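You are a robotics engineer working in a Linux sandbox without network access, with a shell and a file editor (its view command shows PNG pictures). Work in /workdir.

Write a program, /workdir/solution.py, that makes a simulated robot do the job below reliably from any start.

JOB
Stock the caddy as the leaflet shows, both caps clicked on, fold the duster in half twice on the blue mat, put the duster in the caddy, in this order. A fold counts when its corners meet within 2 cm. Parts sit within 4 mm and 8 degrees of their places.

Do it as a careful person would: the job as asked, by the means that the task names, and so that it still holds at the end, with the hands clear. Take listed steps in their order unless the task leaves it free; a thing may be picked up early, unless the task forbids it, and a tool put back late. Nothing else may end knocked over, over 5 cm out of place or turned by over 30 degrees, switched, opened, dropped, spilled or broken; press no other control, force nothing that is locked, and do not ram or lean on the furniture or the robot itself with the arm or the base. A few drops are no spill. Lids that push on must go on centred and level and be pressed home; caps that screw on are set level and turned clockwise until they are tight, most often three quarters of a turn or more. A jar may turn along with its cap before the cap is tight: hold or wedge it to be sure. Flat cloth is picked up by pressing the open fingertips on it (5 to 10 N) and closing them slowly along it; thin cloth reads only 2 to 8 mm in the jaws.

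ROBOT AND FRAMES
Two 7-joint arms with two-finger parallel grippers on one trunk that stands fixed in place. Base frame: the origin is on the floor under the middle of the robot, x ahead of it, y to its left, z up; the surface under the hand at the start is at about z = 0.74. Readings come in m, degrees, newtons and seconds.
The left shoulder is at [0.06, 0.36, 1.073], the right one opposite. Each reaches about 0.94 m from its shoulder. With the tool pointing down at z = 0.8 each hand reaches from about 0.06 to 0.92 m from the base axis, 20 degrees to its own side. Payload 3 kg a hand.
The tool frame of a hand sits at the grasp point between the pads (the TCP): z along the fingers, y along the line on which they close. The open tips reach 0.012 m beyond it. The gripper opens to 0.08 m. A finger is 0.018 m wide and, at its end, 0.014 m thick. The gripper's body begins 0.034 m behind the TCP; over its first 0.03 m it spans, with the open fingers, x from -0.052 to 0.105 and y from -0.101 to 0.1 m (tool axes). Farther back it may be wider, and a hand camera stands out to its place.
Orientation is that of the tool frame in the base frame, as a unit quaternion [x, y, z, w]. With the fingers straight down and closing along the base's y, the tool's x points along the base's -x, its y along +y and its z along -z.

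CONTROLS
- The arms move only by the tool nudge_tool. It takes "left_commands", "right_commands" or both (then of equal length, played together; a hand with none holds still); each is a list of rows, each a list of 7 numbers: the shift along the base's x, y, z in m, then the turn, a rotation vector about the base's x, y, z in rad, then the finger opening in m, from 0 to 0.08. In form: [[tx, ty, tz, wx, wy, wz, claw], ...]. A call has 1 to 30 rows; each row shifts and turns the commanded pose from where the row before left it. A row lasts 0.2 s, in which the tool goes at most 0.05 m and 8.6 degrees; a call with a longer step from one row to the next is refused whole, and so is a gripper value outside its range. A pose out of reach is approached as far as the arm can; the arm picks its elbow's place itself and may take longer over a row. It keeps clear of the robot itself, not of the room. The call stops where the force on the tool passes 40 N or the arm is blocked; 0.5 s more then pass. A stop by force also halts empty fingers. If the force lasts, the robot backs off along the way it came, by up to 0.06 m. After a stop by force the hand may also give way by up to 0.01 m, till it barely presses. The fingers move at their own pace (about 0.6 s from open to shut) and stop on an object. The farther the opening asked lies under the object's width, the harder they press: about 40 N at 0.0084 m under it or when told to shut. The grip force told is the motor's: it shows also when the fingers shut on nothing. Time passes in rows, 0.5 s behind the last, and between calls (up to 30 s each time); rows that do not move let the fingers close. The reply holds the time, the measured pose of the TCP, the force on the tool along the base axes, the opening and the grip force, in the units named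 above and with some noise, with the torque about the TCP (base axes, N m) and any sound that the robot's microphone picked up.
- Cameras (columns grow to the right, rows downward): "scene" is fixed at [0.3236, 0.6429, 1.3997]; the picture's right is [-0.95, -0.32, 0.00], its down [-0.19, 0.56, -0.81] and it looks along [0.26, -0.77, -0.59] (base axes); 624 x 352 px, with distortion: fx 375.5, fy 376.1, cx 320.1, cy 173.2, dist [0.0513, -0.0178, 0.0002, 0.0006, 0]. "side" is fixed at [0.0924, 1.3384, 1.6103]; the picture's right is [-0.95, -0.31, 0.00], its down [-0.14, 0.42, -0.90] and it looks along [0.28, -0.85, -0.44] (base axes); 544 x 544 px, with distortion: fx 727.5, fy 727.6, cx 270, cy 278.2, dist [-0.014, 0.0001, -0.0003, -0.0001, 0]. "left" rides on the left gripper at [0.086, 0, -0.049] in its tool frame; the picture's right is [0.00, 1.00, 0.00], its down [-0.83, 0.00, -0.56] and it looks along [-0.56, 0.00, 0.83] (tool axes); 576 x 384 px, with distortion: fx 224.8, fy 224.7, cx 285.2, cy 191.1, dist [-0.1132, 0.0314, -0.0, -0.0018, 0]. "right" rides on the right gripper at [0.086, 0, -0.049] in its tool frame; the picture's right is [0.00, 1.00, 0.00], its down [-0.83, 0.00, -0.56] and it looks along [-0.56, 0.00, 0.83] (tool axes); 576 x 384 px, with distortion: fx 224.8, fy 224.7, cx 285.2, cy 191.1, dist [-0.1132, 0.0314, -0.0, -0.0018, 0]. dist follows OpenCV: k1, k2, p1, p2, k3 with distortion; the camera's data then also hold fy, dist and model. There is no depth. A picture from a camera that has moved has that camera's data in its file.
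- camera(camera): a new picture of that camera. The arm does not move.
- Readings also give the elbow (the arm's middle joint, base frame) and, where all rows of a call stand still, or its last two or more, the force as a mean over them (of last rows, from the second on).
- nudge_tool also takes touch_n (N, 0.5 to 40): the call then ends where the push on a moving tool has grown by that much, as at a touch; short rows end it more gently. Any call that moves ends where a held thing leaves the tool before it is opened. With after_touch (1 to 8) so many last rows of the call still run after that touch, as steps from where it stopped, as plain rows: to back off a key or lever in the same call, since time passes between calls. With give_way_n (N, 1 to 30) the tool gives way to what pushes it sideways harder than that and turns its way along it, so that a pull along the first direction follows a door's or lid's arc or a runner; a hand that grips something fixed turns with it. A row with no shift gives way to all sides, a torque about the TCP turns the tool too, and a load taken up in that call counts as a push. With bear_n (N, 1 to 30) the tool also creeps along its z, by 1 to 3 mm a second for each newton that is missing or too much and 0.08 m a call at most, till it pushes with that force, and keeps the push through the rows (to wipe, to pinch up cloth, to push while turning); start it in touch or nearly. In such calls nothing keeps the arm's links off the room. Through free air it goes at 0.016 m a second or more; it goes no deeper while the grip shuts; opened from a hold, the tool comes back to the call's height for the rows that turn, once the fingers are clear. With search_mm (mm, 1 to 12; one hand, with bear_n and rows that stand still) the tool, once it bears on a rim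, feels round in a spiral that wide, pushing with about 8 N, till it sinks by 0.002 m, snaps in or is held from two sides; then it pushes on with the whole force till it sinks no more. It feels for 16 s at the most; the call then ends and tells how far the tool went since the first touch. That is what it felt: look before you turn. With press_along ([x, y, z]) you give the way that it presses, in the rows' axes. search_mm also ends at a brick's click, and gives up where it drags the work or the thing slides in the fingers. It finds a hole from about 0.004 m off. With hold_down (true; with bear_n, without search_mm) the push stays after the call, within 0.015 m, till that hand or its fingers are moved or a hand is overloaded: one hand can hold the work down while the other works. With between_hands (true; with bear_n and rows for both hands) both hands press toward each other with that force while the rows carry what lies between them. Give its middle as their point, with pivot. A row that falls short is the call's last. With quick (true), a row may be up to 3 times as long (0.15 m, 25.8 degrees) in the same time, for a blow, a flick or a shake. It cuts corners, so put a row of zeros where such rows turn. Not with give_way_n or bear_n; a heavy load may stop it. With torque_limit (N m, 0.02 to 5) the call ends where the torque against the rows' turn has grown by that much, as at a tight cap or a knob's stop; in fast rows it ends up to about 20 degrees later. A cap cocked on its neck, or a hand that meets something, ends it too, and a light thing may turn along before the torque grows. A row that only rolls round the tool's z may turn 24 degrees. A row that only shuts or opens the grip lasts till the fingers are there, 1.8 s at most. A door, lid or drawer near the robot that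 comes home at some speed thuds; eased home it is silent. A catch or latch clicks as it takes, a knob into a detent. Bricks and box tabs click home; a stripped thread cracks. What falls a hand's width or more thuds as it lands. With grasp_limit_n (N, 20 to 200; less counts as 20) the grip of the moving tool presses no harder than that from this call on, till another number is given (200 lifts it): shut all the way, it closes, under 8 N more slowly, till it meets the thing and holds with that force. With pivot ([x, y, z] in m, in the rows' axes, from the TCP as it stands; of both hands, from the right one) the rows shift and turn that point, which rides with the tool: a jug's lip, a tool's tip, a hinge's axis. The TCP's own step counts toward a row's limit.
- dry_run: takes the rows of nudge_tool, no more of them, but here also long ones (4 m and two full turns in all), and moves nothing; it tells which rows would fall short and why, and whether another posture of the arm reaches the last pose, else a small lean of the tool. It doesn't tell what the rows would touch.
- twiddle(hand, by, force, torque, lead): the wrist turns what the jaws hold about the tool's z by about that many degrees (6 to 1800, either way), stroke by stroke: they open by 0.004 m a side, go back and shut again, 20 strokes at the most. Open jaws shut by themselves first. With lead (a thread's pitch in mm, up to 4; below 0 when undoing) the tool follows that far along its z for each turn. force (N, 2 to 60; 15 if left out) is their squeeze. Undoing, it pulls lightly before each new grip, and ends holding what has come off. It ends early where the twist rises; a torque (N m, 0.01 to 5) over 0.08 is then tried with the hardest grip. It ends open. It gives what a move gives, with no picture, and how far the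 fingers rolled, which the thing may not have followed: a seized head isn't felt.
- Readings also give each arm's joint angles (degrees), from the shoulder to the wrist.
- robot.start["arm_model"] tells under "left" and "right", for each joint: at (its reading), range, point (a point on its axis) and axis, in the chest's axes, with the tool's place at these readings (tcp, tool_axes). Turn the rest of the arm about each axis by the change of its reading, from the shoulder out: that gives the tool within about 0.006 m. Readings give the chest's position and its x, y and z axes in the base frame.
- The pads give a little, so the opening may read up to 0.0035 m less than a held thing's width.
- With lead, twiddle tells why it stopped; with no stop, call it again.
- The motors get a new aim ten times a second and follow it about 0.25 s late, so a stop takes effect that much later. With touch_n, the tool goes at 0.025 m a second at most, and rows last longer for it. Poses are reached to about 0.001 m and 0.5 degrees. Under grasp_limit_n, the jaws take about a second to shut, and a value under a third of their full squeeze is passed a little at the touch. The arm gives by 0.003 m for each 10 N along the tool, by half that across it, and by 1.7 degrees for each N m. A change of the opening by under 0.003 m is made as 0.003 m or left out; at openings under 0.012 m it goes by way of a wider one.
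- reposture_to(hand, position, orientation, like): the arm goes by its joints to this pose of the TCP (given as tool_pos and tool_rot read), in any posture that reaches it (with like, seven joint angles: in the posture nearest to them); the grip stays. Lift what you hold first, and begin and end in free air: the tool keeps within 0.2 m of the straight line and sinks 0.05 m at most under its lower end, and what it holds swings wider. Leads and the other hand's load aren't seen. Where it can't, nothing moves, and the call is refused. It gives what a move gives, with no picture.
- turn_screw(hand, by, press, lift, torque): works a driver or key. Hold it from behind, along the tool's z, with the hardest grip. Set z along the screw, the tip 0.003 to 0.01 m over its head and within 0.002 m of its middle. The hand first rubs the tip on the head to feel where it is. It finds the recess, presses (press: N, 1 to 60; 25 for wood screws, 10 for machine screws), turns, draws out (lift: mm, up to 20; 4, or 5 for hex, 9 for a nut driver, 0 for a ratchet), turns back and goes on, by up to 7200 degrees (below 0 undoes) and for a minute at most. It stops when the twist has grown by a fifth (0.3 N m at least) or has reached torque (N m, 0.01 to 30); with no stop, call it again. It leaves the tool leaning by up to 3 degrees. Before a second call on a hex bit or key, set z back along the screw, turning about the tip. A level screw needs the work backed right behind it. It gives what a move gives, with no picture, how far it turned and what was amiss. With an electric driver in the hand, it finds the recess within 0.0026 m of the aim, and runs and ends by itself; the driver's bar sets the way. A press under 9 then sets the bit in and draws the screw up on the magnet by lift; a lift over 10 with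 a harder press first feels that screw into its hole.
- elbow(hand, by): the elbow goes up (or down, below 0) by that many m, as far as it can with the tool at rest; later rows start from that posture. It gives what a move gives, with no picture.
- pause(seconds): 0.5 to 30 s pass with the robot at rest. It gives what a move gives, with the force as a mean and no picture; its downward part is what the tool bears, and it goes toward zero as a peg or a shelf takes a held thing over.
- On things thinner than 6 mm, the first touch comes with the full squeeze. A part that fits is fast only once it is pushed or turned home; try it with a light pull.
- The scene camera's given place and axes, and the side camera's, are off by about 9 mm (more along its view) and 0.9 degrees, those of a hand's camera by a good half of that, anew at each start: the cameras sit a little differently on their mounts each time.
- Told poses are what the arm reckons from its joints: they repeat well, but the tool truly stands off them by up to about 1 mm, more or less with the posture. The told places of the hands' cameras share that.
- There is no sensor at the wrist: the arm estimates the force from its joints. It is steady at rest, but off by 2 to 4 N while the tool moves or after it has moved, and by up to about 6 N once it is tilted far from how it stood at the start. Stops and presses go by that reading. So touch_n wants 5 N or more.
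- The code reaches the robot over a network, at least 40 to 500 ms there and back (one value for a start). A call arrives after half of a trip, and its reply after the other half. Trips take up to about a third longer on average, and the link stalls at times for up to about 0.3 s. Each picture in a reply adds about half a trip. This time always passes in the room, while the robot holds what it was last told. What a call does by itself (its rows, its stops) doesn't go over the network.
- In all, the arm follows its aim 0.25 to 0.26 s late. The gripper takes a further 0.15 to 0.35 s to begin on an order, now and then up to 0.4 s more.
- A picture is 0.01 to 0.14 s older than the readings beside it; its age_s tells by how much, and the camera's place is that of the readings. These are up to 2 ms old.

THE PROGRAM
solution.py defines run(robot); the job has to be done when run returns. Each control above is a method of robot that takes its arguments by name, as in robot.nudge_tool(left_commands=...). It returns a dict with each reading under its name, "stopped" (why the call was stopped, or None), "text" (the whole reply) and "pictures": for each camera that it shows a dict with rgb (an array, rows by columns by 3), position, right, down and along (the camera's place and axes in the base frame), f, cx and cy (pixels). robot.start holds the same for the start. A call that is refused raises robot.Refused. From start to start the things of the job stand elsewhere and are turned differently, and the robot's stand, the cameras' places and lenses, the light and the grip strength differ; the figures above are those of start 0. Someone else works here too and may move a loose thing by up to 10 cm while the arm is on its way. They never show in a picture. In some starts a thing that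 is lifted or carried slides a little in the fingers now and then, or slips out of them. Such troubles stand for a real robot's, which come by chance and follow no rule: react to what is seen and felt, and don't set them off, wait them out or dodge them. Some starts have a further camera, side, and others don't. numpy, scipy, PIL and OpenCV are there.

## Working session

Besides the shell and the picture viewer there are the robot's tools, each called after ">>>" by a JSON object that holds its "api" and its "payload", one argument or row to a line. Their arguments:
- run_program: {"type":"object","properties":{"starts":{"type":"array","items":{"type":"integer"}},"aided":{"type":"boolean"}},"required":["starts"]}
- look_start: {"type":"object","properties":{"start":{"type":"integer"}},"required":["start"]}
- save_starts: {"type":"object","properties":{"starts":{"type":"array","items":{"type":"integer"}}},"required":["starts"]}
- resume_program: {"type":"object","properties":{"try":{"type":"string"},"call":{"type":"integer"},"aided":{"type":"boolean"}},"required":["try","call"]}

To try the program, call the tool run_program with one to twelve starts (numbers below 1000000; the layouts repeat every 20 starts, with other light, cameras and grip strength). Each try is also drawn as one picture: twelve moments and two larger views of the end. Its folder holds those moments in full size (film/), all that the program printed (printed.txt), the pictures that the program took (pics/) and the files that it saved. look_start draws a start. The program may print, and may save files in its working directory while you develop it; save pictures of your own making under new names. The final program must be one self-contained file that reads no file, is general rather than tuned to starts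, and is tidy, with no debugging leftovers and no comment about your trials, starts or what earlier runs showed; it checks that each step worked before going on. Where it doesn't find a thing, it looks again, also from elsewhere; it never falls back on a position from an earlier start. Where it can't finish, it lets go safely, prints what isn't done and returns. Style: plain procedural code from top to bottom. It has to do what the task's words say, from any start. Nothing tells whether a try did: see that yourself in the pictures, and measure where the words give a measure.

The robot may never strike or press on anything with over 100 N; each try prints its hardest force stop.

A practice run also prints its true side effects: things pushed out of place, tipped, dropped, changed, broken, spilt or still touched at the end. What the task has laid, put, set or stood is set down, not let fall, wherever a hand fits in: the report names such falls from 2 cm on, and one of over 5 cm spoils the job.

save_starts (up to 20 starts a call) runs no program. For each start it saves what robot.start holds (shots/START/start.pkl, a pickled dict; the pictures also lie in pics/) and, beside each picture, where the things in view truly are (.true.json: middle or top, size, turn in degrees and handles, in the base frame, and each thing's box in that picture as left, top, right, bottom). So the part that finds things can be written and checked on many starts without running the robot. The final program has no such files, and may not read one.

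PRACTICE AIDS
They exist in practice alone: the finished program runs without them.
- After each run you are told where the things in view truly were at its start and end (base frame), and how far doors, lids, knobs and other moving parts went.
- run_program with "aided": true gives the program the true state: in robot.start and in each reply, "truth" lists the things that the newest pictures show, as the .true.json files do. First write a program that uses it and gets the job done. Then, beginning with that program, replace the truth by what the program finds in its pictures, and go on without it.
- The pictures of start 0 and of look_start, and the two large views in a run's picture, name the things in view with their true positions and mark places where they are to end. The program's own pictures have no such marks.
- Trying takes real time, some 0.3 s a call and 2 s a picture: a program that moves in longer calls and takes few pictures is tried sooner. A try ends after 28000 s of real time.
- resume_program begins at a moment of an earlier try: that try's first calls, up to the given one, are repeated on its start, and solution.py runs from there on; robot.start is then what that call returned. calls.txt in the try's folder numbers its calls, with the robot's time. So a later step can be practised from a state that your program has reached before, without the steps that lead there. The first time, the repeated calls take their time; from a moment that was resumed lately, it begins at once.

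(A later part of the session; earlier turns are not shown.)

```bash
cd /workdir; python3 -c "
import cv2,scipy,numpy,PIL; print(cv2.__version__,scipy.__version__,numpy.__version__)
import importlib
for m in ['torch','sklearn','matplotlib','skimage','mujoco','numba']:
    try: importlib.import_module(m); print(m,'yes')
    except Exception as e: print(m,'no')
"; which gcc g++ cc; python3 - <<'E'
import json,glob,pickle
for s in range(20):
    th={}
    for f in glob.glob(f'shots/{s}/pics/*.true.json'):
        for t in json.load(open(f))['things']:
            th[t['name']+('_t' if 'top' in t else '')]=t
    d=pickle.load(open(f'shots/{s}/start.pkl','rb'))
    print('==',s,list(d['pictures']),d['left_tool_pos'],d['right_tool_pos'],d['right_tool_rot'],d['chest position'])
    for n,t in th.items():
        print('   ',n,{k:v for k,v in t.items() if k not in('name','box','tilt','corners')})
E
```

```text
4.12.0 1.16.1 2.3.5
torch no
sklearn no
matplotlib no
skimage no
mujoco yes
numba no
== 0 ['scene', 'right', 'left', 'side'] [0.4077, 0.0467, 1.0789] [0.4218, -0.3759, 1.05] [-0.003, 1.0, 0.002, -0.003] [-0.0001, 0.0001, 1.0729]
    screen spray {'centre': [0.549, -0.174, 0.788], 'size': [0.032, 0.032, 0.096], 'yaw': -157.0, 'foot_top_z': [0.74, 0.836]}
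    swab tube {'centre': [0.684, -0.127, 0.775], 'size': [0.026, 0.026, 0.071], 'yaw': -128.0, 'foot_top_z': [0.74, 0.811]}
    dusting brush {'centre': [0.543, -0.12, 0.777], 'size': [0.024, 0.024, 0.075], 'yaw': 13.0, 'foot_top_z': [0.74, 0.815]}
    key cleaner {'centre': [0.614, -0.233, 0.78], 'size': [0.018, 0.018, 0.08], 'yaw': -129.0, 'foot_top_z': [0.74, 0.82]}
    spray cap {'centre': [0.63, -0.159, 0.753], 'size': [0.025, 0.025, 0.026], 'yaw': -90.0, 'foot_top_z': [0.74, 0.766]}
    tube cap {'centre': [0.448, -0.2, 0.748], 'size': [0.027, 0.027, 0.017], 'yaw': 142.0, 'foot_top_z': [0.74, 0.757]}
    duster {'centre': [0.535, -0.015, 0.761], 'top_z': 0.801, 'own_corners': [[0.499, -0.024, 0.741], [0.554, -0.106, 0.741], [0.501, -0.079, 0.779], [0.604, 0.065, 0.741]], 'lies_open': 0.18}
    blue mat_t {'top': [0.747, -0.157, 0.74], 'size': [0.717, 0.692], 'yaw': -90.0}
    caddy_t {'top': [0.542, -0.386, 0.744], 'size': [0.178, 0.178], 'yaw': -90.0}
    caddy {'centre': [0.574, -0.386, 0.752], 'size': [0.184, 0.248, 0.024], 'yaw': -90.0, 'foot_top_z': [0.74, 0.764]}
    keyboard {'centre': [0.29, -0.708, 1.044], 'size': [0.44, 0.135, 0.026], 'yaw': -180.0, 'foot_top_z': [1.031, 1.057]}
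== 1 ['scene', 'right', 'left', 'side'] [0.6584, 0.0185, 1.0711] [0.4635, -0.4613, 1.0004] [0.0, 1.0, 0.0, 0.001] [-0.0, -0.0, 1.073]
    screen spray {'centre': [0.753, -0.2, 0.788], 'size': [0.032, 0.032, 0.096], 'yaw': -52.0, 'foot_top_z': [0.74, 0.836]}
    swab tube {'centre': [0.622, -0.233, 0.775], 'size': [0.026, 0.026, 0.071], 'yaw': 135.0, 'foot_top_z': [0.74, 0.811]}
    dusting brush {'centre': [0.793, -0.371, 0.777], 'size': [0.024, 0.024, 0.075], 'yaw': 138.0, 'foot_top_z': [0.74, 0.815]}
    key cleaner {'centre': [0.768, -0.295, 0.78], 'size': [0.018, 0.018, 0.08], 'yaw': -116.0, 'foot_top_z': [0.74, 0.82]}
    spray cap {'centre': [0.69, -0.203, 0.753], 'size': [0.025, 0.025, 0.026], 'yaw': 39.0, 'foot_top_z': [0.74, 0.766]}
    tube cap {'centre': [0.583, -0.135, 0.748], 'size': [0.027, 0.027, 0.017], 'yaw': 86.0, 'foot_top_z': [0.74, 0.757]}
    duster {'centre': [0.605, 0.035, 0.766], 'top_z': 0.811, 'own_corners': [[0.566, 0.007, 0.741], [0.628, -0.037, 0.741], [0.588, -0.048, 0.756], [0.628, 0.112, 0.741]], 'lies_open': 0.17}
    blue mat_t {'top': [0.747, -0.157, 0.74], 'size': [0.717, 0.692], 'yaw': -90.0}
    caddy_t {'top': [0.542, -0.386, 0.744], 'size': [0.178, 0.178], 'yaw': -90.0}
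    caddy {'centre': [0.574, -0.386, 0.752], 'size': [0.184, 0.248, 0.024], 'yaw': -90.0, 'foot_top_z': [0.74, 0.764]}
    keyboard {'centre': [0.29, -0.708, 1.044], 'size': [0.44, 0.135, 0.026], 'yaw': -180.0, 'foot_top_z': [1.031, 1.057]}
    caddy leaflet {'centre': [0.924, -0.058, 0.873], 'size': [0.42, 0.193, 0.265], 'yaw': -98.0, 'foot_top_z': [0.74, 1.005]}
    tool box lid {'centre': [0.27, -0.747, 0.732], 'handles': [[0.27, -0.641, 0.696]], 'moves': 'turns', 'axis': [1.0, 0.0, 0.0], 'pivot': [0.27, -0.854, 0.69], 'now': -0.0, 'shut_open': [0.0, 105.0]}
    postal box lid flap {'centre': [0.602, 0.3, 0.741], 'handles': [[0.602, 0.286, 0.741]], 'moves': 'turns', 'axis': [-1.0, 0.0, 0.0], 'pivot': [0.602, 0.321, 0.741], 'now': 0.0, 'shut_open': [90.0, 0.0]}
== 2 ['scene', 'right', 'left', 'side'] [0.4826, 0.0485, 1.0408] [0.4387, -0.314, 1.0759] [0.001, 1.0, 0.0, 0.0] [-0.0001, 0.0001, 1.0729]
    screen spray {'centre': [0.645, -0.112, 0.788], 'size': [0.032, 0.032, 0.096], 'yaw': -2.0, 'foot_top_z': [0.74, 0.836]}
    swab tube {'centre': [0.859, -0.442, 0.775], 'size': [0.026, 0.026, 0.071], 'yaw': -165.0, 'foot_top_z': [0.74, 0.811]}
    dusting brush {'centre': [0.79, -0.149, 0.777], 'size': [0.024, 0.024, 0.075], 'yaw': -145.0, 'foot_top_z': [0.74, 0.815]}
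    key cleaner {'centre': [0.836, -0.268, 0.78], 'size': [0.018, 0.018, 0.08], 'yaw': -106.0, 'foot_top_z': [0.74, 0.82]}
    spray cap {'centre': [0.564, -0.124, 0.753], 'size': [0.025, 0.025, 0.026], 'yaw': -67.0, 'foot_top_z': [0.74, 0.766]}
    tube cap {'centre': [0.682, -0.165, 0.748], 'size': [0.027, 0.027, 0.017], 'yaw': -146.0, 'foot_top_z': [0.74, 0.757]}
    duster {'centre': [0.65, 0.013, 0.765], 'top_z': 0.813, 'own_corners': [[0.609, 0.004, 0.741], [0.631, -0.064, 0.741], [0.585, -0.053, 0.741], [0.716, 0.047, 0.741]], 'lies_open': 0.18}
    blue mat_t {'top': [0.847, -0.158, 0.74], 'size': [0.717, 0.692], 'yaw': -90.0}
    caddy_t {'top': [0.631, -0.347, 0.744], 'size': [0.178, 0.178], 'yaw': -130.0}
    keyboard {'centre': [0.39, -0.708, 1.044], 'size': [0.44, 0.135, 0.026], 'yaw': 180.0, 'foot_top_z': [1.031, 1.057]}
    caddy {'centre': [0.655, -0.368, 0.752], 'size': [0.184, 0.248, 0.024], 'yaw': -130.0, 'foot_top_z': [0.74, 0.764]}
    postal box lid flap {'centre': [0.702, 0.3, 0.741], 'handles': [[0.702, 0.286, 0.741]], 'moves': 'turns', 'axis': [-1.0, 0.0, 0.0], 'pivot': [0.702, 0.321, 0.741], 'now': 0.0, 'shut_open': [90.0, 0.0]}
== 3 ['scene', 'right', 'left', 'side'] [0.5642, 0.1345, 1.0756] [0.4782, -0.3438, 1.0443] [0.0, 1.0, 0.0, 0.0] [-0.0001, -0.0001, 1.0731]
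    screen spray {'centre': [0.723, -0.2, 0.788], 'size': [0.032, 0.032, 0.096], 'yaw': -55.0, 'foot_top_z': [0.74, 0.836]}
    swab tube {'centre': [0.868, -0.382, 0.775], 'size': [0.026, 0.026, 0.071], 'yaw': -39.0, 'foot_top_z': [0.74, 0.811]}
    dusting brush {'centre': [0.623, -0.211, 0.777], 'size': [0.024, 0.024, 0.075], 'yaw': -85.0, 'foot_top_z': [0.74, 0.815]}
    key cleaner {'centre': [0.758, -0.328, 0.78], 'size': [0.018, 0.018, 0.08], 'yaw': -106.0, 'foot_top_z': [0.74, 0.82]}
    spray cap {'centre': [0.605, -0.152, 0.753], 'size': [0.025, 0.025, 0.026], 'yaw': 168.0, 'foot_top_z': [0.74, 0.766]}
    tube cap {'centre': [0.56, -0.218, 0.748], 'size': [0.027, 0.027, 0.017], 'yaw': -87.0, 'foot_top_z': [0.74, 0.757]}
    duster {'centre': [0.589, 0.047, 0.76], 'top_z': 0.792, 'own_corners': [[0.56, 0.029, 0.741], [0.615, -0.031, 0.741], [0.54, -0.002, 0.757], [0.647, 0.125, 0.748]], 'lies_open': 0.23}
    blue mat_t {'top': [0.747, -0.157, 0.74], 'size': [0.717, 0.692], 'yaw': -90.0}
    caddy_t {'top': [0.542, -0.386, 0.744], 'size': [0.178, 0.178], 'yaw': -90.0}
    caddy {'centre': [0.574, -0.386, 0.752], 'size': [0.184, 0.248, 0.024], 'yaw': -90.0, 'foot_top_z': [0.74, 0.764]}
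    postal box lid flap {'centre': [0.602, 0.3, 0.741], 'handles': [[0.602, 0.286, 0.741]], 'moves': 'turns', 'axis': [-1.0, 0.0, 0.0], 'pivot': [0.602, 0.321, 0.741], 'now': 0.0, 'shut_open': [90.0, 0.0]}
    keyboard {'centre': [0.29, -0.708, 1.044], 'size': [0.44, 0.135, 0.026], 'yaw': -180.0, 'foot_top_z': [1.031, 1.057]}
    postal box lid {'centre': [0.602, 0.397, 0.741], 'moves': 'turns', 'axis': [-1.0, 0.0, 0.0], 'pivot': [0.602, 0.474, 0.741], 'now': 0.0, 'shut_open': [90.0, 0.0]}
    postal box right lid wing {'centre': [0.49, 0.394, 0.741], 'handles': [[0.475, 0.382, 0.741]], 'moves': 'turns', 'axis': [0.0, 1.0, 0.0], 'pivot': [0.51, 0.397, 0.741], 'now': 0.0, 'shut_open': [90.0, 0.0]}
    postal box left lid wing {'centre': [0.714, 0.394, 0.741], 'handles': [[0.729, 0.382, 0.741]], 'moves': 'turns', 'axis': [0.0, -1.0, 0.0], 'pivot': [0.694, 0.397, 0.741], 'now': 0.0, 'shut_open': [90.0, 0.0]}
== 4 ['scene', 'right', 'left', 'side'] [0.6291, -0.0456, 1.0646] [0.3808, -0.3683, 0.9909] [0.0, 1.0, 0.0, 0.0] [-0.0002, 0.0001, 1.0731]
    screen spray {'centre': [0.437, -0.24, 0.788], 'size': [0.032, 0.032, 0.096], 'yaw': 23.0, 'foot_top_z': [0.74, 0.836]}
    swab tube {'centre': [0.598, -0.274, 0.775], 'size': [0.026, 0.026, 0.071], 'yaw': 95.0, 'foot_top_z': [0.74, 0.811]}
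    dusting brush {'centre': [0.524, -0.213, 0.777], 'size': [0.024, 0.024, 0.075], 'yaw': 43.0, 'foot_top_z': [0.74, 0.815]}
    key cleaner {'centre': [0.531, -0.341, 0.78], 'size': [0.018, 0.018, 0.08], 'yaw': -100.0, 'foot_top_z': [0.74, 0.82]}
    spray cap {'centre': [0.22, -0.231, 0.753], 'size': [0.025, 0.025, 0.026], 'yaw': -96.0, 'foot_top_z': [0.74, 0.766]}
    tube cap {'centre': [0.243, -0.134, 0.748], 'size': [0.027, 0.027, 0.017], 'yaw': 131.0, 'foot_top_z': [0.74, 0.757]}
    duster {'centre': [0.455, 0.002, 0.76], 'top_z': 0.793, 'own_corners': [[0.42, -0.008, 0.741], [0.476, -0.066, 0.741], [0.437, -0.082, 0.772], [0.509, 0.114, 0.742]], 'lies_open': 0.24}
    blue mat_t {'top': [0.547, -0.157, 0.74], 'size': [0.717, 0.692], 'yaw': -90.0}
    caddy_t {'top': [0.342, -0.386, 0.744], 'size': [0.178, 0.178], 'yaw': -90.0}
    caddy {'centre': [0.374, -0.386, 0.752], 'size': [0.184, 0.248, 0.024], 'yaw': -90.0, 'foot_top_z': [0.74, 0.764]}
    caddy leaflet {'centre': [0.755, -0.204, 0.873], 'size': [0.42, 0.193, 0.265], 'yaw': -96.0, 'foot_top_z': [0.74, 1.005]}
== 5 ['scene', 'right', 'left', 'side'] [0.6552, 0.0057, 0.9829] [0.4754, -0.4938, 1.0029] [0.0, 1.0, 0.001, 0.0] [-0.0001, 0.0001, 1.0731]
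    screen spray {'centre': [0.819, -0.482, 0.788], 'size': [0.032, 0.032, 0.096], 'yaw': -98.0, 'foot_top_z': [0.74, 0.836]}
    swab tube {'centre': [0.695, -0.198, 0.775], 'size': [0.026, 0.026, 0.071], 'yaw': 139.0, 'foot_top_z': [0.74, 0.811]}
    dusting brush {'centre': [0.663, -0.335, 0.777], 'size': [0.024, 0.024, 0.075], 'yaw': 90.0, 'foot_top_z': [0.74, 0.815]}
    key cleaner {'centre': [0.749, -0.282, 0.78], 'size': [0.018, 0.018, 0.08], 'yaw': -85.0, 'foot_top_z': [0.74, 0.82]}
    spray cap {'centre': [0.652, -0.29, 0.753], 'size': [0.025, 0.025, 0.026], 'yaw': -135.0, 'foot_top_z': [0.74, 0.766]}
    tube cap {'centre': [0.475, -0.269, 0.748], 'size': [0.027, 0.027, 0.017], 'yaw': -12.0, 'foot_top_z': [0.74, 0.757]}
    duster {'centre': [0.547, -0.052, 0.767], 'top_z': 0.809, 'own_corners': [[0.5, -0.048, 0.742], [0.496, -0.127, 0.741], [0.484, -0.119, 0.741], [0.578, 0.054, 0.741]], 'lies_open': 0.18}
    blue mat_t {'top': [0.747, -0.207, 0.74], 'size': [0.717, 0.692], 'yaw': -90.0}
    caddy_t {'top': [0.561, -0.468, 0.744], 'size': [0.178, 0.178], 'yaw': -89.0}
    caddy {'centre': [0.593, -0.468, 0.752], 'size': [0.184, 0.248, 0.024], 'yaw': -89.0, 'foot_top_z': [0.74, 0.764]}
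    caddy leaflet {'centre': [0.876, -0.169, 0.873], 'size': [0.42, 0.193, 0.265], 'yaw': -90.0, 'foot_top_z': [0.74, 1.005]}
    keyboard {'centre': [0.29, -0.758, 1.044], 'size': [0.44, 0.135, 0.026], 'yaw': -180.0, 'foot_top_z': [1.031, 1.057]}
    postal box lid flap {'centre': [0.602, 0.25, 0.741], 'handles': [[0.602, 0.236, 0.741]], 'moves': 'turns', 'axis': [-1.0, 0.0, 0.0], 'pivot': [0.602, 0.271, 0.741], 'now': 0.0, 'shut_open': [90.0, 0.0]}
    postal box left lid wing {'centre': [0.714, 0.344, 0.741], 'handles': [[0.729, 0.332, 0.741]], 'moves': 'turns', 'axis': [0.0, -1.0, 0.0], 'pivot': [0.694, 0.347, 0.741], 'now': 0.0, 'shut_open': [90.0, 0.0]}
    postal box lid {'centre': [0.602, 0.347, 0.741], 'moves': 'turns', 'axis': [-1.0, 0.0, 0.0], 'pivot': [0.602, 0.424, 0.741], 'now': 0.0, 'shut_open': [90.0, 0.0]}
== 6 ['scene', 'right', 'left', 'side'] [0.5539, 0.1226, 0.9856] [0.4171, -0.3469, 1.0531] [0.001, 1.0, 0.0, 0.0] [0.0001, -0.0, 1.0731]
    screen spray {'centre': [0.63, -0.144, 0.788], 'size': [0.032, 0.032, 0.096], 'yaw': 158.0, 'foot_top_z': [0.74, 0.836]}
    swab tube {'centre': [0.754, -0.235, 0.775], 'size': [0.026, 0.026, 0.071], 'yaw': -166.0, 'foot_top_z': [0.74, 0.811]}
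    dusting brush {'centre': [0.777, -0.17, 0.777], 'size': [0.024, 0.024, 0.075], 'yaw': -19.0, 'foot_top_z': [0.74, 0.815]}
    key cleaner {'centre': [0.8, -0.255, 0.78], 'size': [0.018, 0.018, 0.08], 'yaw': -94.0, 'foot_top_z': [0.74, 0.82]}
    spray cap {'centre': [0.517, -0.117, 0.753], 'size': [0.025, 0.025, 0.026], 'yaw': -142.0, 'foot_top_z': [0.74, 0.766]}
    tube cap {'centre': [0.531, -0.169, 0.748], 'size': [0.027, 0.027, 0.017], 'yaw': -62.0, 'foot_top_z': [0.74, 0.757]}
    duster {'centre': [0.715, -0.009, 0.764], 'top_z': 0.814, 'own_corners': [[0.678, -0.031, 0.741], [0.734, -0.084, 0.741], [0.723, -0.106, 0.768], [0.758, 0.078, 0.741]], 'lies_open': 0.2}
    blue mat_t {'top': [0.797, -0.157, 0.74], 'size': [0.717, 0.692], 'yaw': -90.0}
    caddy_t {'top': [0.592, -0.386, 0.744], 'size': [0.178, 0.178], 'yaw': -90.0}
    postal box lid flap {'centre': [0.652, 0.3, 0.741], 'handles': [[0.652, 0.286, 0.741]], 'moves': 'turns', 'axis': [-1.0, 0.0, 0.0], 'pivot': [0.652, 0.321, 0.741], 'now': 0.0, 'shut_open': [90.0, 0.0]}
    postal box right lid wing {'centre': [0.54, 0.394, 0.741], 'handles': [[0.525, 0.382, 0.741]], 'moves': 'turns', 'axis': [0.0, 1.0, 0.0], 'pivot': [0.56, 0.397, 0.741], 'now': 0.0, 'shut_open': [90.0, 0.0]}
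    keyboard {'centre': [0.34, -0.708, 1.044], 'size': [0.44, 0.135, 0.026], 'yaw': -180.0, 'foot_top_z': [1.031, 1.057]}
    postal box lid {'centre': [0.652, 0.397, 0.741], 'moves': 'turns', 'axis': [-1.0, 0.0, 0.0], 'pivot': [0.652, 0.474, 0.741], 'now': 0.0, 'shut_open': [90.0, 0.0]}
    caddy {'centre': [0.624, -0.386, 0.752], 'size': [0.184, 0.248, 0.024], 'yaw': -90.0, 'foot_top_z': [0.74, 0.764]}
    postal box left lid wing {'centre': [0.764, 0.394, 0.741], 'handles': [[0.779, 0.382, 0.741]], 'moves': 'turns', 'axis': [0.0, -1.0, 0.0], 'pivot': [0.744, 0.397, 0.741], 'now': 0.0, 'shut_open': [90.0, 0.0]}
    postal box right back ear {'centre': [0.53, 0.5, 0.741], 'handles': [[0.534, 0.478, 0.741]], 'moves': 'turns', 'axis': [-1.0, 0.0, 0.0], 'pivot': [0.529, 0.528, 0.741], 'now': 0.0, 'shut_open': [90.0, 0.0]}
== 7 ['scene', 'right', 'left', 'side'] [0.6438, -0.0017, 0.9821] [0.4677, -0.4822, 1.0011] [0.0, 1.0, 0.0, 0.0] [-0.0, 0.0001, 1.073]
    screen spray {'centre': [0.763, -0.359, 0.788], 'size': [0.032, 0.032, 0.096], 'yaw': -55.0, 'foot_top_z': [0.74, 0.836]}
    swab tube {'centre': [0.66, -0.232, 0.775], 'size': [0.026, 0.026, 0.071], 'yaw': 79.0, 'foot_top_z': [0.74, 0.811]}
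    dusting brush {'centre': [0.809, -0.509, 0.777], 'size': [0.024, 0.024, 0.075], 'yaw': 51.0, 'foot_top_z': [0.74, 0.815]}
    key cleaner {'centre': [0.811, -0.426, 0.78], 'size': [0.018, 0.018, 0.08], 'yaw': -109.0, 'foot_top_z': [0.74, 0.82]}
    spray cap {'centre': [0.602, -0.262, 0.753], 'size': [0.025, 0.025, 0.026], 'yaw': -36.0, 'foot_top_z': [0.74, 0.766]}
    tube cap {'centre': [0.724, -0.271, 0.748], 'size': [0.027, 0.027, 0.017], 'yaw': -45.0, 'foot_top_z': [0.74, 0.757]}
    duster {'centre': [0.55, -0.064, 0.759], 'top_z': 0.802, 'own_corners': [[0.517, -0.094, 0.741], [0.597, -0.125, 0.741], [0.531, -0.134, 0.785], [0.576, 0.036, 0.741]], 'lies_open': 0.18}
    blue mat_t {'top': [0.747, -0.258, 0.74], 'size': [0.717, 0.692], 'yaw': -90.0}
    caddy_t {'top': [0.542, -0.486, 0.744], 'size': [0.178, 0.178], 'yaw': -90.0}
< truncated lines 119-190 >
....025, 0.026], 'yaw': 174.0, 'foot_top_z': [0.74, 0.766]}
    tube cap {'centre': [0.556, -0.19, 0.748], 'size': [0.027, 0.027, 0.017], 'yaw': 156.0, 'foot_top_z': [0.74, 0.757]}
    duster {'centre': [0.58, -0.037, 0.766], 'top_z': 0.821, 'own_corners': [[0.546, -0.063, 0.741], [0.614, -0.098, 0.741], [0.587, -0.127, 0.741], [0.601, 0.038, 0.741]], 'lies_open': 0.16}
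    blue mat_t {'top': [0.747, -0.157, 0.74], 'size': [0.717, 0.692], 'yaw': -90.0}
    caddy_t {'top': [0.542, -0.386, 0.744], 'size': [0.178, 0.178], 'yaw': -90.0}
    caddy {'centre': [0.574, -0.386, 0.752], 'size': [0.184, 0.248, 0.024], 'yaw': -90.0, 'foot_top_z': [0.74, 0.764]}
    postal box lid flap {'centre': [0.602, 0.3, 0.741], 'handles': [[0.602, 0.286, 0.741]], 'moves': 'turns', 'axis': [-1.0, 0.0, 0.0], 'pivot': [0.602, 0.321, 0.741], 'now': 0.0, 'shut_open': [90.0, 0.0]}
    keyboard {'centre': [0.29, -0.708, 1.044], 'size': [0.44, 0.135, 0.026], 'yaw': -180.0, 'foot_top_z': [1.031, 1.057]}
    postal box left lid wing {'centre': [0.714, 0.394, 0.741], 'handles': [[0.729, 0.382, 0.741]], 'moves': 'turns', 'axis': [0.0, -1.0, 0.0], 'pivot': [0.694, 0.397, 0.741], 'now': 0.0, 'shut_open': [90.0, 0.0]}
    postal box lid {'centre': [0.602, 0.397, 0.741], 'moves': 'turns', 'axis': [-1.0, 0.0, 0.0], 'pivot': [0.602, 0.474, 0.741], 'now': 0.0, 'shut_open': [90.0, 0.0]}
    postal box right lid wing {'centre': [0.49, 0.394, 0.741], 'handles': [[0.475, 0.382, 0.741]], 'moves': 'turns', 'axis': [0.0, 1.0, 0.0], 'pivot': [0.51, 0.397, 0.741], 'now': 0.0, 'shut_open': [90.0, 0.0]}
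== 13 ['scene', 'right', 'left', 'side'] [0.4067, 0.0567, 1.0707] [0.4638, -0.4149, 1.0464] [0.0, 1.0, 0.0, 0.0] [-0.0002, -0.0001, 1.073]
    screen spray {'centre': [0.81, -0.144, 0.788], 'size': [0.032, 0.032, 0.096], 'yaw': -19.0, 'foot_top_z': [0.74, 0.836]}
    swab tube {'centre': [0.864, -0.22, 0.775], 'size': [0.026, 0.026, 0.071], 'yaw': -90.0, 'foot_top_z': [0.74, 0.811]}
    dusting brush {'centre': [0.678, -0.231, 0.777], 'size': [0.024, 0.024, 0.075], 'yaw': 40.0, 'foot_top_z': [0.74, 0.815]}
    key cleaner {'centre': [0.825, -0.323, 0.78], 'size': [0.018, 0.018, 0.08], 'yaw': -90.0, 'foot_top_z': [0.74, 0.82]}
    spray cap {'centre': [0.745, -0.296, 0.753], 'size': [0.025, 0.025, 0.026], 'yaw': -104.0, 'foot_top_z': [0.74, 0.766]}
    tube cap {'centre': [0.551, -0.259, 0.748], 'size': [0.027, 0.027, 0.017], 'yaw': 80.0, 'foot_top_z': [0.74, 0.757]}
    duster {'centre': [0.664, 0.009, 0.759], 'top_z': 0.807, 'own_corners': [[0.63, -0.017, 0.741], [0.711, -0.041, 0.741], [0.657, -0.063, 0.778], [0.684, 0.063, 0.744]], 'lies_open': 0.19}
    blue mat_t {'top': [0.797, -0.207, 0.74], 'size': [0.717, 0.692], 'yaw': -90.0}
    caddy_t {'top': [0.592, -0.436, 0.744], 'size': [0.178, 0.178], 'yaw': -90.0}
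    caddy {'centre': [0.624, -0.436, 0.752], 'size': [0.184, 0.248, 0.024], 'yaw': -90.0, 'foot_top_z': [0.74, 0.764]}
    keyboard {'centre': [0.34, -0.758, 1.044], 'size': [0.44, 0.135, 0.026], 'yaw': -180.0, 'foot_top_z': [1.031, 1.057]}
== 14 ['scene', 'right', 'left', 'side'] [0.541, 0.0233, 0.9956] [0.4679, -0.3751, 1.0026] [-0.001, 1.0, 0.0, 0.0] [0.0002, -0.0001, 1.073]
    screen spray {'centre': [0.881, -0.48, 0.788], 'size': [0.032, 0.032, 0.096], 'yaw': -41.0, 'foot_top_z': [0.74, 0.836]}
    swab tube {'centre': [0.788, -0.363, 0.775], 'size': [0.026, 0.026, 0.071], 'yaw': 90.0, 'foot_top_z': [0.74, 0.811]}
    dusting brush {'centre': [0.678, -0.147, 0.777], 'size': [0.024, 0.024, 0.075], 'yaw': -46.0, 'foot_top_z': [0.74, 0.815]}
    key cleaner {'centre': [0.766, -0.323, 0.78], 'size': [0.018, 0.018, 0.08], 'yaw': -81.0, 'foot_top_z': [0.74, 0.82]}
    spray cap {'centre': [0.728, -0.246, 0.753], 'size': [0.025, 0.025, 0.026], 'yaw': -173.0, 'foot_top_z': [0.74, 0.766]}
    tube cap {'centre': [0.643, -0.257, 0.748], 'size': [0.027, 0.027, 0.017], 'yaw': 23.0, 'foot_top_z': [0.74, 0.757]}
    duster {'centre': [0.658, -0.018, 0.756], 'top_z': 0.783, 'own_corners': [[0.614, -0.026, 0.741], [0.667, -0.084, 0.741], [0.71, -0.117, 0.744], [0.706, 0.1, 0.743]], 'lies_open': 0.31}
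    blue mat_t {'top': [0.747, -0.207, 0.74], 'size': [0.717, 0.692], 'yaw': -90.0}
    caddy_t {'top': [0.538, -0.447, 0.744], 'size': [0.178, 0.178], 'yaw': -84.0}
    caddy {'centre': [0.57, -0.444, 0.752], 'size': [0.184, 0.248, 0.024], 'yaw': -84.0, 'foot_top_z': [0.74, 0.764]}
    postal box lid flap {'centre': [0.602, 0.25, 0.741], 'handles': [[0.602, 0.236, 0.741]], 'moves': 'turns', 'axis': [-1.0, 0.0, 0.0], 'pivot': [0.602, 0.271, 0.741], 'now': 0.0, 'shut_open': [90.0, 0.0]}
    postal box right lid wing {'centre': [0.49, 0.344, 0.741], 'handles': [[0.475, 0.332, 0.741]], 'moves': 'turns', 'axis': [0.0, 1.0, 0.0], 'pivot': [0.51, 0.347, 0.741], 'now': 0.0, 'shut_open': [90.0, 0.0]}
    postal box lid {'centre': [0.602, 0.347, 0.741], 'moves': 'turns', 'axis': [-1.0, 0.0, 0.0], 'pivot': [0.602, 0.424, 0.741], 'now': 0.0, 'shut_open': [90.0, 0.0]}
    keyboard {'centre': [0.29, -0.758, 1.044], 'size': [0.44, 0.135, 0.026], 'yaw': -180.0, 'foot_top_z': [1.031, 1.057]}
    postal box left lid wing {'centre': [0.714, 0.344, 0.741], 'handles': [[0.729, 0.332, 0.741]], 'moves': 'turns', 'axis': [0.0, -1.0, 0.0], 'pivot': [0.694, 0.347, 0.741], 'now': 0.0, 'shut_open': [90.0, 0.0]}
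== 15 ['scene', 'right', 'left', 'side'] [0.6128, -0.0222, 1.0552] [0.3801, -0.4109, 1.021] [0.0, 1.0, 0.0, -0.001] [-0.0, -0.0001, 1.0731]
    screen spray {'centre': [0.571, -0.144, 0.788], 'size': [0.032, 0.032, 0.096], 'yaw': -168.0, 'foot_top_z': [0.74, 0.836]}
    swab tube {'centre': [0.734, -0.421, 0.775], 'size': [0.026, 0.026, 0.071], 'yaw': -102.0, 'foot_top_z': [0.74, 0.811]}
    dusting brush {'centre': [0.667, -0.448, 0.777], 'size': [0.024, 0.024, 0.075], 'yaw': 36.0, 'foot_top_z': [0.74, 0.815]}
    key cleaner {'centre': [0.526, -0.206, 0.78], 'size': [0.018, 0.018, 0.08], 'yaw': -101.0, 'foot_top_z': [0.74, 0.82]}
    spray cap {'centre': [0.642, -0.253, 0.753], 'size': [0.025, 0.025, 0.026], 'yaw': -15.0, 'foot_top_z': [0.74, 0.766]}
    tube cap {'centre': [0.537, -0.251, 0.748], 'size': [0.027, 0.027, 0.017], 'yaw': -104.0, 'foot_top_z': [0.74, 0.757]}
    duster {'centre': [0.479, 0.048, 0.76], 'top_z': 0.805, 'own_corners': [[0.435, 0.04, 0.741], [0.498, -0.027, 0.741], [0.445, -0.025, 0.77], [0.533, 0.139, 0.742]], 'lies_open': 0.19}
    blue mat_t {'top': [0.647, -0.157, 0.74], 'size': [0.717, 0.692], 'yaw': -90.0}
    caddy_t {'top': [0.442, -0.386, 0.744], 'size': [0.178, 0.178], 'yaw': -90.0}
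    caddy {'centre': [0.474, -0.386, 0.752], 'size': [0.184, 0.248, 0.024], 'yaw': -90.0, 'foot_top_z': [0.74, 0.764]}
    caddy leaflet {'centre': [0.83, -0.136, 0.873], 'size': [0.42, 0.193, 0.265], 'yaw': -91.0, 'foot_top_z': [0.74, 1.005]}
    keyboard {'centre': [0.19, -0.708, 1.044], 'size': [0.44, 0.135, 0.026], 'yaw': -180.0, 'foot_top_z': [1.031, 1.057]}
== 16 ['scene', 'right', 'left', 'side'] [0.4082, 0.0407, 1.0617] [0.4501, -0.4991, 1.0019] [0.0, 1.0, 0.0, 0.0] [-0.0002, -0.0001, 1.0731]
    screen spray {'centre': [0.513, -0.295, 0.788], 'size': [0.032, 0.032, 0.096], 'yaw': -2.0, 'foot_top_z': [0.74, 0.836]}
    swab tube {'centre': [0.77, -0.458, 0.775], 'size': [0.026, 0.026, 0.071], 'yaw': 111.0, 'foot_top_z': [0.74, 0.811]}
    dusting brush {'centre': [0.805, -0.362, 0.777], 'size': [0.024, 0.024, 0.075], 'yaw': 169.0, 'foot_top_z': [0.74, 0.815]}
    key cleaner {'centre': [0.81, -0.315, 0.78], 'size': [0.018, 0.018, 0.08], 'yaw': -90.0, 'foot_top_z': [0.74, 0.82]}
    spray cap {'centre': [0.63, -0.261, 0.753], 'size': [0.025, 0.025, 0.026], 'yaw': -147.0, 'foot_top_z': [0.74, 0.766]}
    tube cap {'centre': [0.67, -0.211, 0.748], 'size': [0.027, 0.027, 0.017], 'yaw': 10.0, 'foot_top_z': [0.74, 0.757]}
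    duster {'centre': [0.572, -0.108, 0.765], 'top_z': 0.809, 'own_corners': [[0.529, -0.119, 0.741], [0.587, -0.197, 0.741], [0.541, -0.183, 0.743], [0.59, -0.017, 0.742]], 'lies_open': 0.17}
    blue mat_t {'top': [0.747, -0.207, 0.74], 'size': [0.717, 0.692], 'yaw': -90.0}
    caddy_t {'top': [0.542, -0.436, 0.744], 'size': [0.178, 0.178], 'yaw': -90.0}
    caddy {'centre': [0.574, -0.436, 0.752], 'size': [0.184, 0.248, 0.024], 'yaw': -90.0, 'foot_top_z': [0.74, 0.764]}
    keyboard {'centre': [0.29, -0.758, 1.044], 'size': [0.44, 0.135, 0.026], 'yaw': -180.0, 'foot_top_z': [1.031, 1.057]}
    postal box lid flap {'centre': [0.602, 0.25, 0.741], 'handles': [[0.602, 0.236, 0.741]], 'moves': 'turns', 'axis': [-1.0, 0.0, 0.0], 'pivot': [0.602, 0.271, 0.741], 'now': 0.0, 'shut_open': [90.0, 0.0]}
    tool box lid {'centre': [0.27, -0.797, 0.732], 'handles': [[0.27, -0.691, 0.696]], 'moves': 'turns', 'axis': [1.0, 0.0, 0.0], 'pivot': [0.27, -0.904, 0.69], 'now': -0.0, 'shut_open': [0.0, 105.0]}
    postal box right lid wing {'centre': [0.49, 0.344, 0.741], 'handles': [[0.475, 0.332, 0.741]], 'moves': 'turns', 'axis': [0.0, 1.0, 0.0], 'pivot': [0.51, 0.347, 0.741], 'now': 0.0, 'shut_open': [90.0, 0.0]}
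== 17 ['scene', 'right', 'left', 'side'] [0.4804, 0.068, 1.0086] [0.5499, -0.3984, 1.044] [0.0, 1.0, 0.0, 0.0] [0.0001, -0.0001, 1.073]
    screen spray {'centre': [0.651, -0.17, 0.788], 'size': [0.032, 0.032, 0.096], 'yaw': -22.0, 'foot_top_z': [0.74, 0.836]}
    swab tube {'centre': [0.757, -0.409, 0.775], 'size': [0.026, 0.026, 0.071], 'yaw': -101.0, 'foot_top_z': [0.74, 0.811]}
    dusting brush {'centre': [0.788, -0.278, 0.777], 'size': [0.024, 0.024, 0.075], 'yaw': -20.0, 'foot_top_z': [0.74, 0.815]}
    key cleaner {'centre': [0.656, -0.252, 0.78], 'size': [0.018, 0.018, 0.08], 'yaw': -58.0, 'foot_top_z': [0.74, 0.82]}
    spray cap {'centre': [0.569, -0.129, 0.753], 'size': [0.025, 0.025, 0.026], 'yaw': -162.0, 'foot_top_z': [0.74, 0.766]}
    tube cap {'centre': [0.547, -0.082, 0.748], 'size': [0.027, 0.027, 0.017], 'yaw': 89.0, 'foot_top_z': [0.74, 0.757]}
    duster {'centre': [0.557, 0.035, 0.767], 'top_z': 0.818, 'own_corners': [[0.522, 0.03, 0.741], [0.553, -0.055, 0.741], [0.498, -0.026, 0.741], [0.591, 0.067, 0.747]], 'lies_open': 0.17}
    blue mat_t {'top': [0.747, -0.158, 0.74], 'size': [0.717, 0.692], 'yaw': -90.0}
    caddy_t {'top': [0.542, -0.386, 0.744], 'size': [0.178, 0.178], 'yaw': -90.0}
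    caddy {'centre': [0.574, -0.386, 0.752], 'size': [0.184, 0.248, 0.024], 'yaw': -90.0, 'foot_top_z': [0.74, 0.764]}
    postal box lid flap {'centre': [0.602, 0.3, 0.741], 'handles': [[0.602, 0.286, 0.741]], 'moves': 'turns', 'axis': [-1.0, 0.0, 0.0], 'pivot': [0.602, 0.321, 0.741], 'now': 0.0, 'shut_open': [90.0, 0.0]}
    keyboard {'centre': [0.29, -0.708, 1.044], 'size': [0.44, 0.135, 0.026], 'yaw': 180.0, 'foot_top_z': [1.031, 1.057]}
    postal box right lid wing {'centre': [0.49, 0.394, 0.741], 'handles': [[0.475, 0.382, 0.741]], 'moves': 'turns', 'axis': [0.0, 1.0, 0.0], 'pivot': [0.51, 0.397, 0.741], 'now': 0.0, 'shut_open': [90.0, 0.0]}
    postal box lid {'centre': [0.602, 0.397, 0.741], 'moves': 'turns', 'axis': [-1.0, 0.0, 0.0], 'pivot': [0.602, 0.474, 0.741], 'now': 0.0, 'shut_open': [90.0, 0.0]}
== 18 ['scene', 'right', 'left', 'side'] [0.529, 0.0222, 1.068] [0.4684, -0.3918, 0.9986] [0.0, 1.0, 0.0, 0.0] [-0.0, 0.0, 1.0729]
    screen spray {'centre': [0.743, -0.264, 0.788], 'size': [0.032, 0.032, 0.096], 'yaw': -170.0, 'foot_top_z': [0.74, 0.836]}
    swab tube {'centre': [0.763, -0.448, 0.775], 'size': [0.026, 0.026, 0.071], 'yaw': -108.0, 'foot_top_z': [0.74, 0.811]}
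    dusting brush {'centre': [0.591, -0.168, 0.777], 'size': [0.024, 0.024, 0.075], 'yaw': -122.0, 'foot_top_z': [0.74, 0.815]}
    key cleaner {'centre': [0.696, -0.283, 0.78], 'size': [0.018, 0.018, 0.08], 'yaw': -97.0, 'foot_top_z': [0.74, 0.82]}
    spray cap {'centre': [0.721, -0.21, 0.753], 'size': [0.025, 0.025, 0.026], 'yaw': 160.0, 'foot_top_z': [0.74, 0.766]}
    tube cap {'centre': [0.647, -0.293, 0.748], 'size': [0.027, 0.027, 0.017], 'yaw': 89.0, 'foot_top_z': [0.74, 0.757]}
    duster {'centre': [0.587, -0.079, 0.761], 'top_z': 0.808, 'own_corners': [[0.547, -0.099, 0.741], [0.617, -0.145, 0.741], [0.564, -0.131, 0.805], [0.614, 0.044, 0.742]], 'lies_open': 0.21}
    blue mat_t {'top': [0.697, -0.207, 0.74], 'size': [0.717, 0.692], 'yaw': -90.0}
    caddy_t {'top': [0.506, -0.36, 0.744], 'size': [0.178, 0.178], 'yaw': 178.0}
    caddy {'centre': [0.505, -0.392, 0.752], 'size': [0.184, 0.248, 0.024], 'yaw': 178.0, 'foot_top_z': [0.74, 0.764]}
    postal box lid flap {'centre': [0.552, 0.25, 0.741], 'handles': [[0.552, 0.236, 0.741]], 'moves': 'turns', 'axis': [-1.0, 0.0, 0.0], 'pivot': [0.552, 0.271, 0.741], 'now': 0.0, 'shut_open': [90.0, 0.0]}
    keyboard {'centre': [0.24, -0.758, 1.044], 'size': [0.44, 0.135, 0.026], 'yaw': -180.0, 'foot_top_z': [1.031, 1.057]}
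== 19 ['scene', 'right', 'left', 'side'] [0.5097, 0.0716, 0.994] [0.4151, -0.3036, 0.9874] [0.001, 1.0, 0.0, -0.001] [0.0, -0.0001, 1.073]
    screen spray {'centre': [0.563, -0.121, 0.788], 'size': [0.032, 0.032, 0.096], 'yaw': 157.0, 'foot_top_z': [0.74, 0.836]}
    swab tube {'centre': [0.737, -0.403, 0.775], 'size': [0.026, 0.026, 0.071], 'yaw': 131.0, 'foot_top_z': [0.74, 0.811]}
    dusting brush {'centre': [0.551, -0.184, 0.777], 'size': [0.024, 0.024, 0.075], 'yaw': -102.0, 'foot_top_z': [0.74, 0.815]}
    key cleaner {'centre': [0.671, -0.267, 0.78], 'size': [0.018, 0.018, 0.08], 'yaw': -101.0, 'foot_top_z': [0.74, 0.82]}
    spray cap {'centre': [0.671, -0.123, 0.753], 'size': [0.025, 0.025, 0.026], 'yaw': 158.0, 'foot_top_z': [0.74, 0.766]}
    tube cap {'centre': [0.786, -0.288, 0.748], 'size': [0.027, 0.027, 0.017], 'yaw': -46.0, 'foot_top_z': [0.74, 0.757]}
    duster {'centre': [0.541, -0.046, 0.762], 'top_z': 0.809, 'own_corners': [[0.514, -0.042, 0.741], [0.591, -0.117, 0.741], [0.521, -0.105, 0.774], [0.537, 0.067, 0.741]], 'lies_open': 0.22}
    blue mat_t {'top': [0.747, -0.158, 0.74], 'size': [0.717, 0.692], 'yaw': -90.0}
    caddy_t {'top': [0.542, -0.386, 0.744], 'size': [0.178, 0.178], 'yaw': -90.0}
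    caddy {'centre': [0.574, -0.386, 0.752], 'size': [0.184, 0.248, 0.024], 'yaw': -90.0, 'foot_top_z': [0.74, 0.764]}
    postal box lid flap {'centre': [0.602, 0.3, 0.741], 'handles': [[0.602, 0.286, 0.741]], 'moves': 'turns', 'axis': [-1.0, 0.0, 0.0], 'pivot': [0.602, 0.321, 0.741], 'now': 0.0, 'shut_open': [90.0, 0.0]}
    postal box right lid wing {'centre': [0.49, 0.394, 0.741], 'handles': [[0.475, 0.382, 0.741]], 'moves': 'turns', 'axis': [0.0, 1.0, 0.0], 'pivot': [0.51, 0.397, 0.741], 'now': 0.0, 'shut_open': [90.0, 0.0]}
    postal box lid {'centre': [0.602, 0.397, 0.741], 'moves': 'turns', 'axis': [-1.0, 0.0, 0.0], 'pivot': [0.602, 0.474, 0.741], 'now': 0.0, 'shut_open': [90.0, 0.0]}
    keyboard {'centre': [0.29, -0.708, 1.044], 'size': [0.44, 0.135, 0.026], 'yaw': 180.0, 'foot_top_z': [1.031, 1.057]}which: no gcc in (/usr/local/sbin:/usr/local/bin:/usr/sbin:/usr/bin:/sbin:/bin)
which: no g++ in (/usr/local/sbin:/usr/local/bin:/usr/sbin:/usr/bin:/sbin:/bin)
which: no cc in (/usr/local/sbin:/usr/local/bin:/usr/sbin:/usr/bin:/sbin:/bin)
```

```bash
cd /workdir; mkdir -p v; python3 - <<'E'
import cv2,numpy as np
for cam in ['right','left','scene']:
  for h in range(2):
    ims=[]
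    for s in range(h*9,h*9+9):
        im=cv2.imread(f'shots/{s}/pics/000_{cam}.png'); im=cv2.resize(im,(576,384)); cv2.putText(im,str(s),(5,25),0,0.9,(0,0,255),2); ims.append(im)
    cv2.imwrite(f'v/m_{cam}{h}.jpg',np.vstack([np.hstack(ims[i:i+3]) for i in range(0,9,3)]))
E
```

```text
(no output)
```

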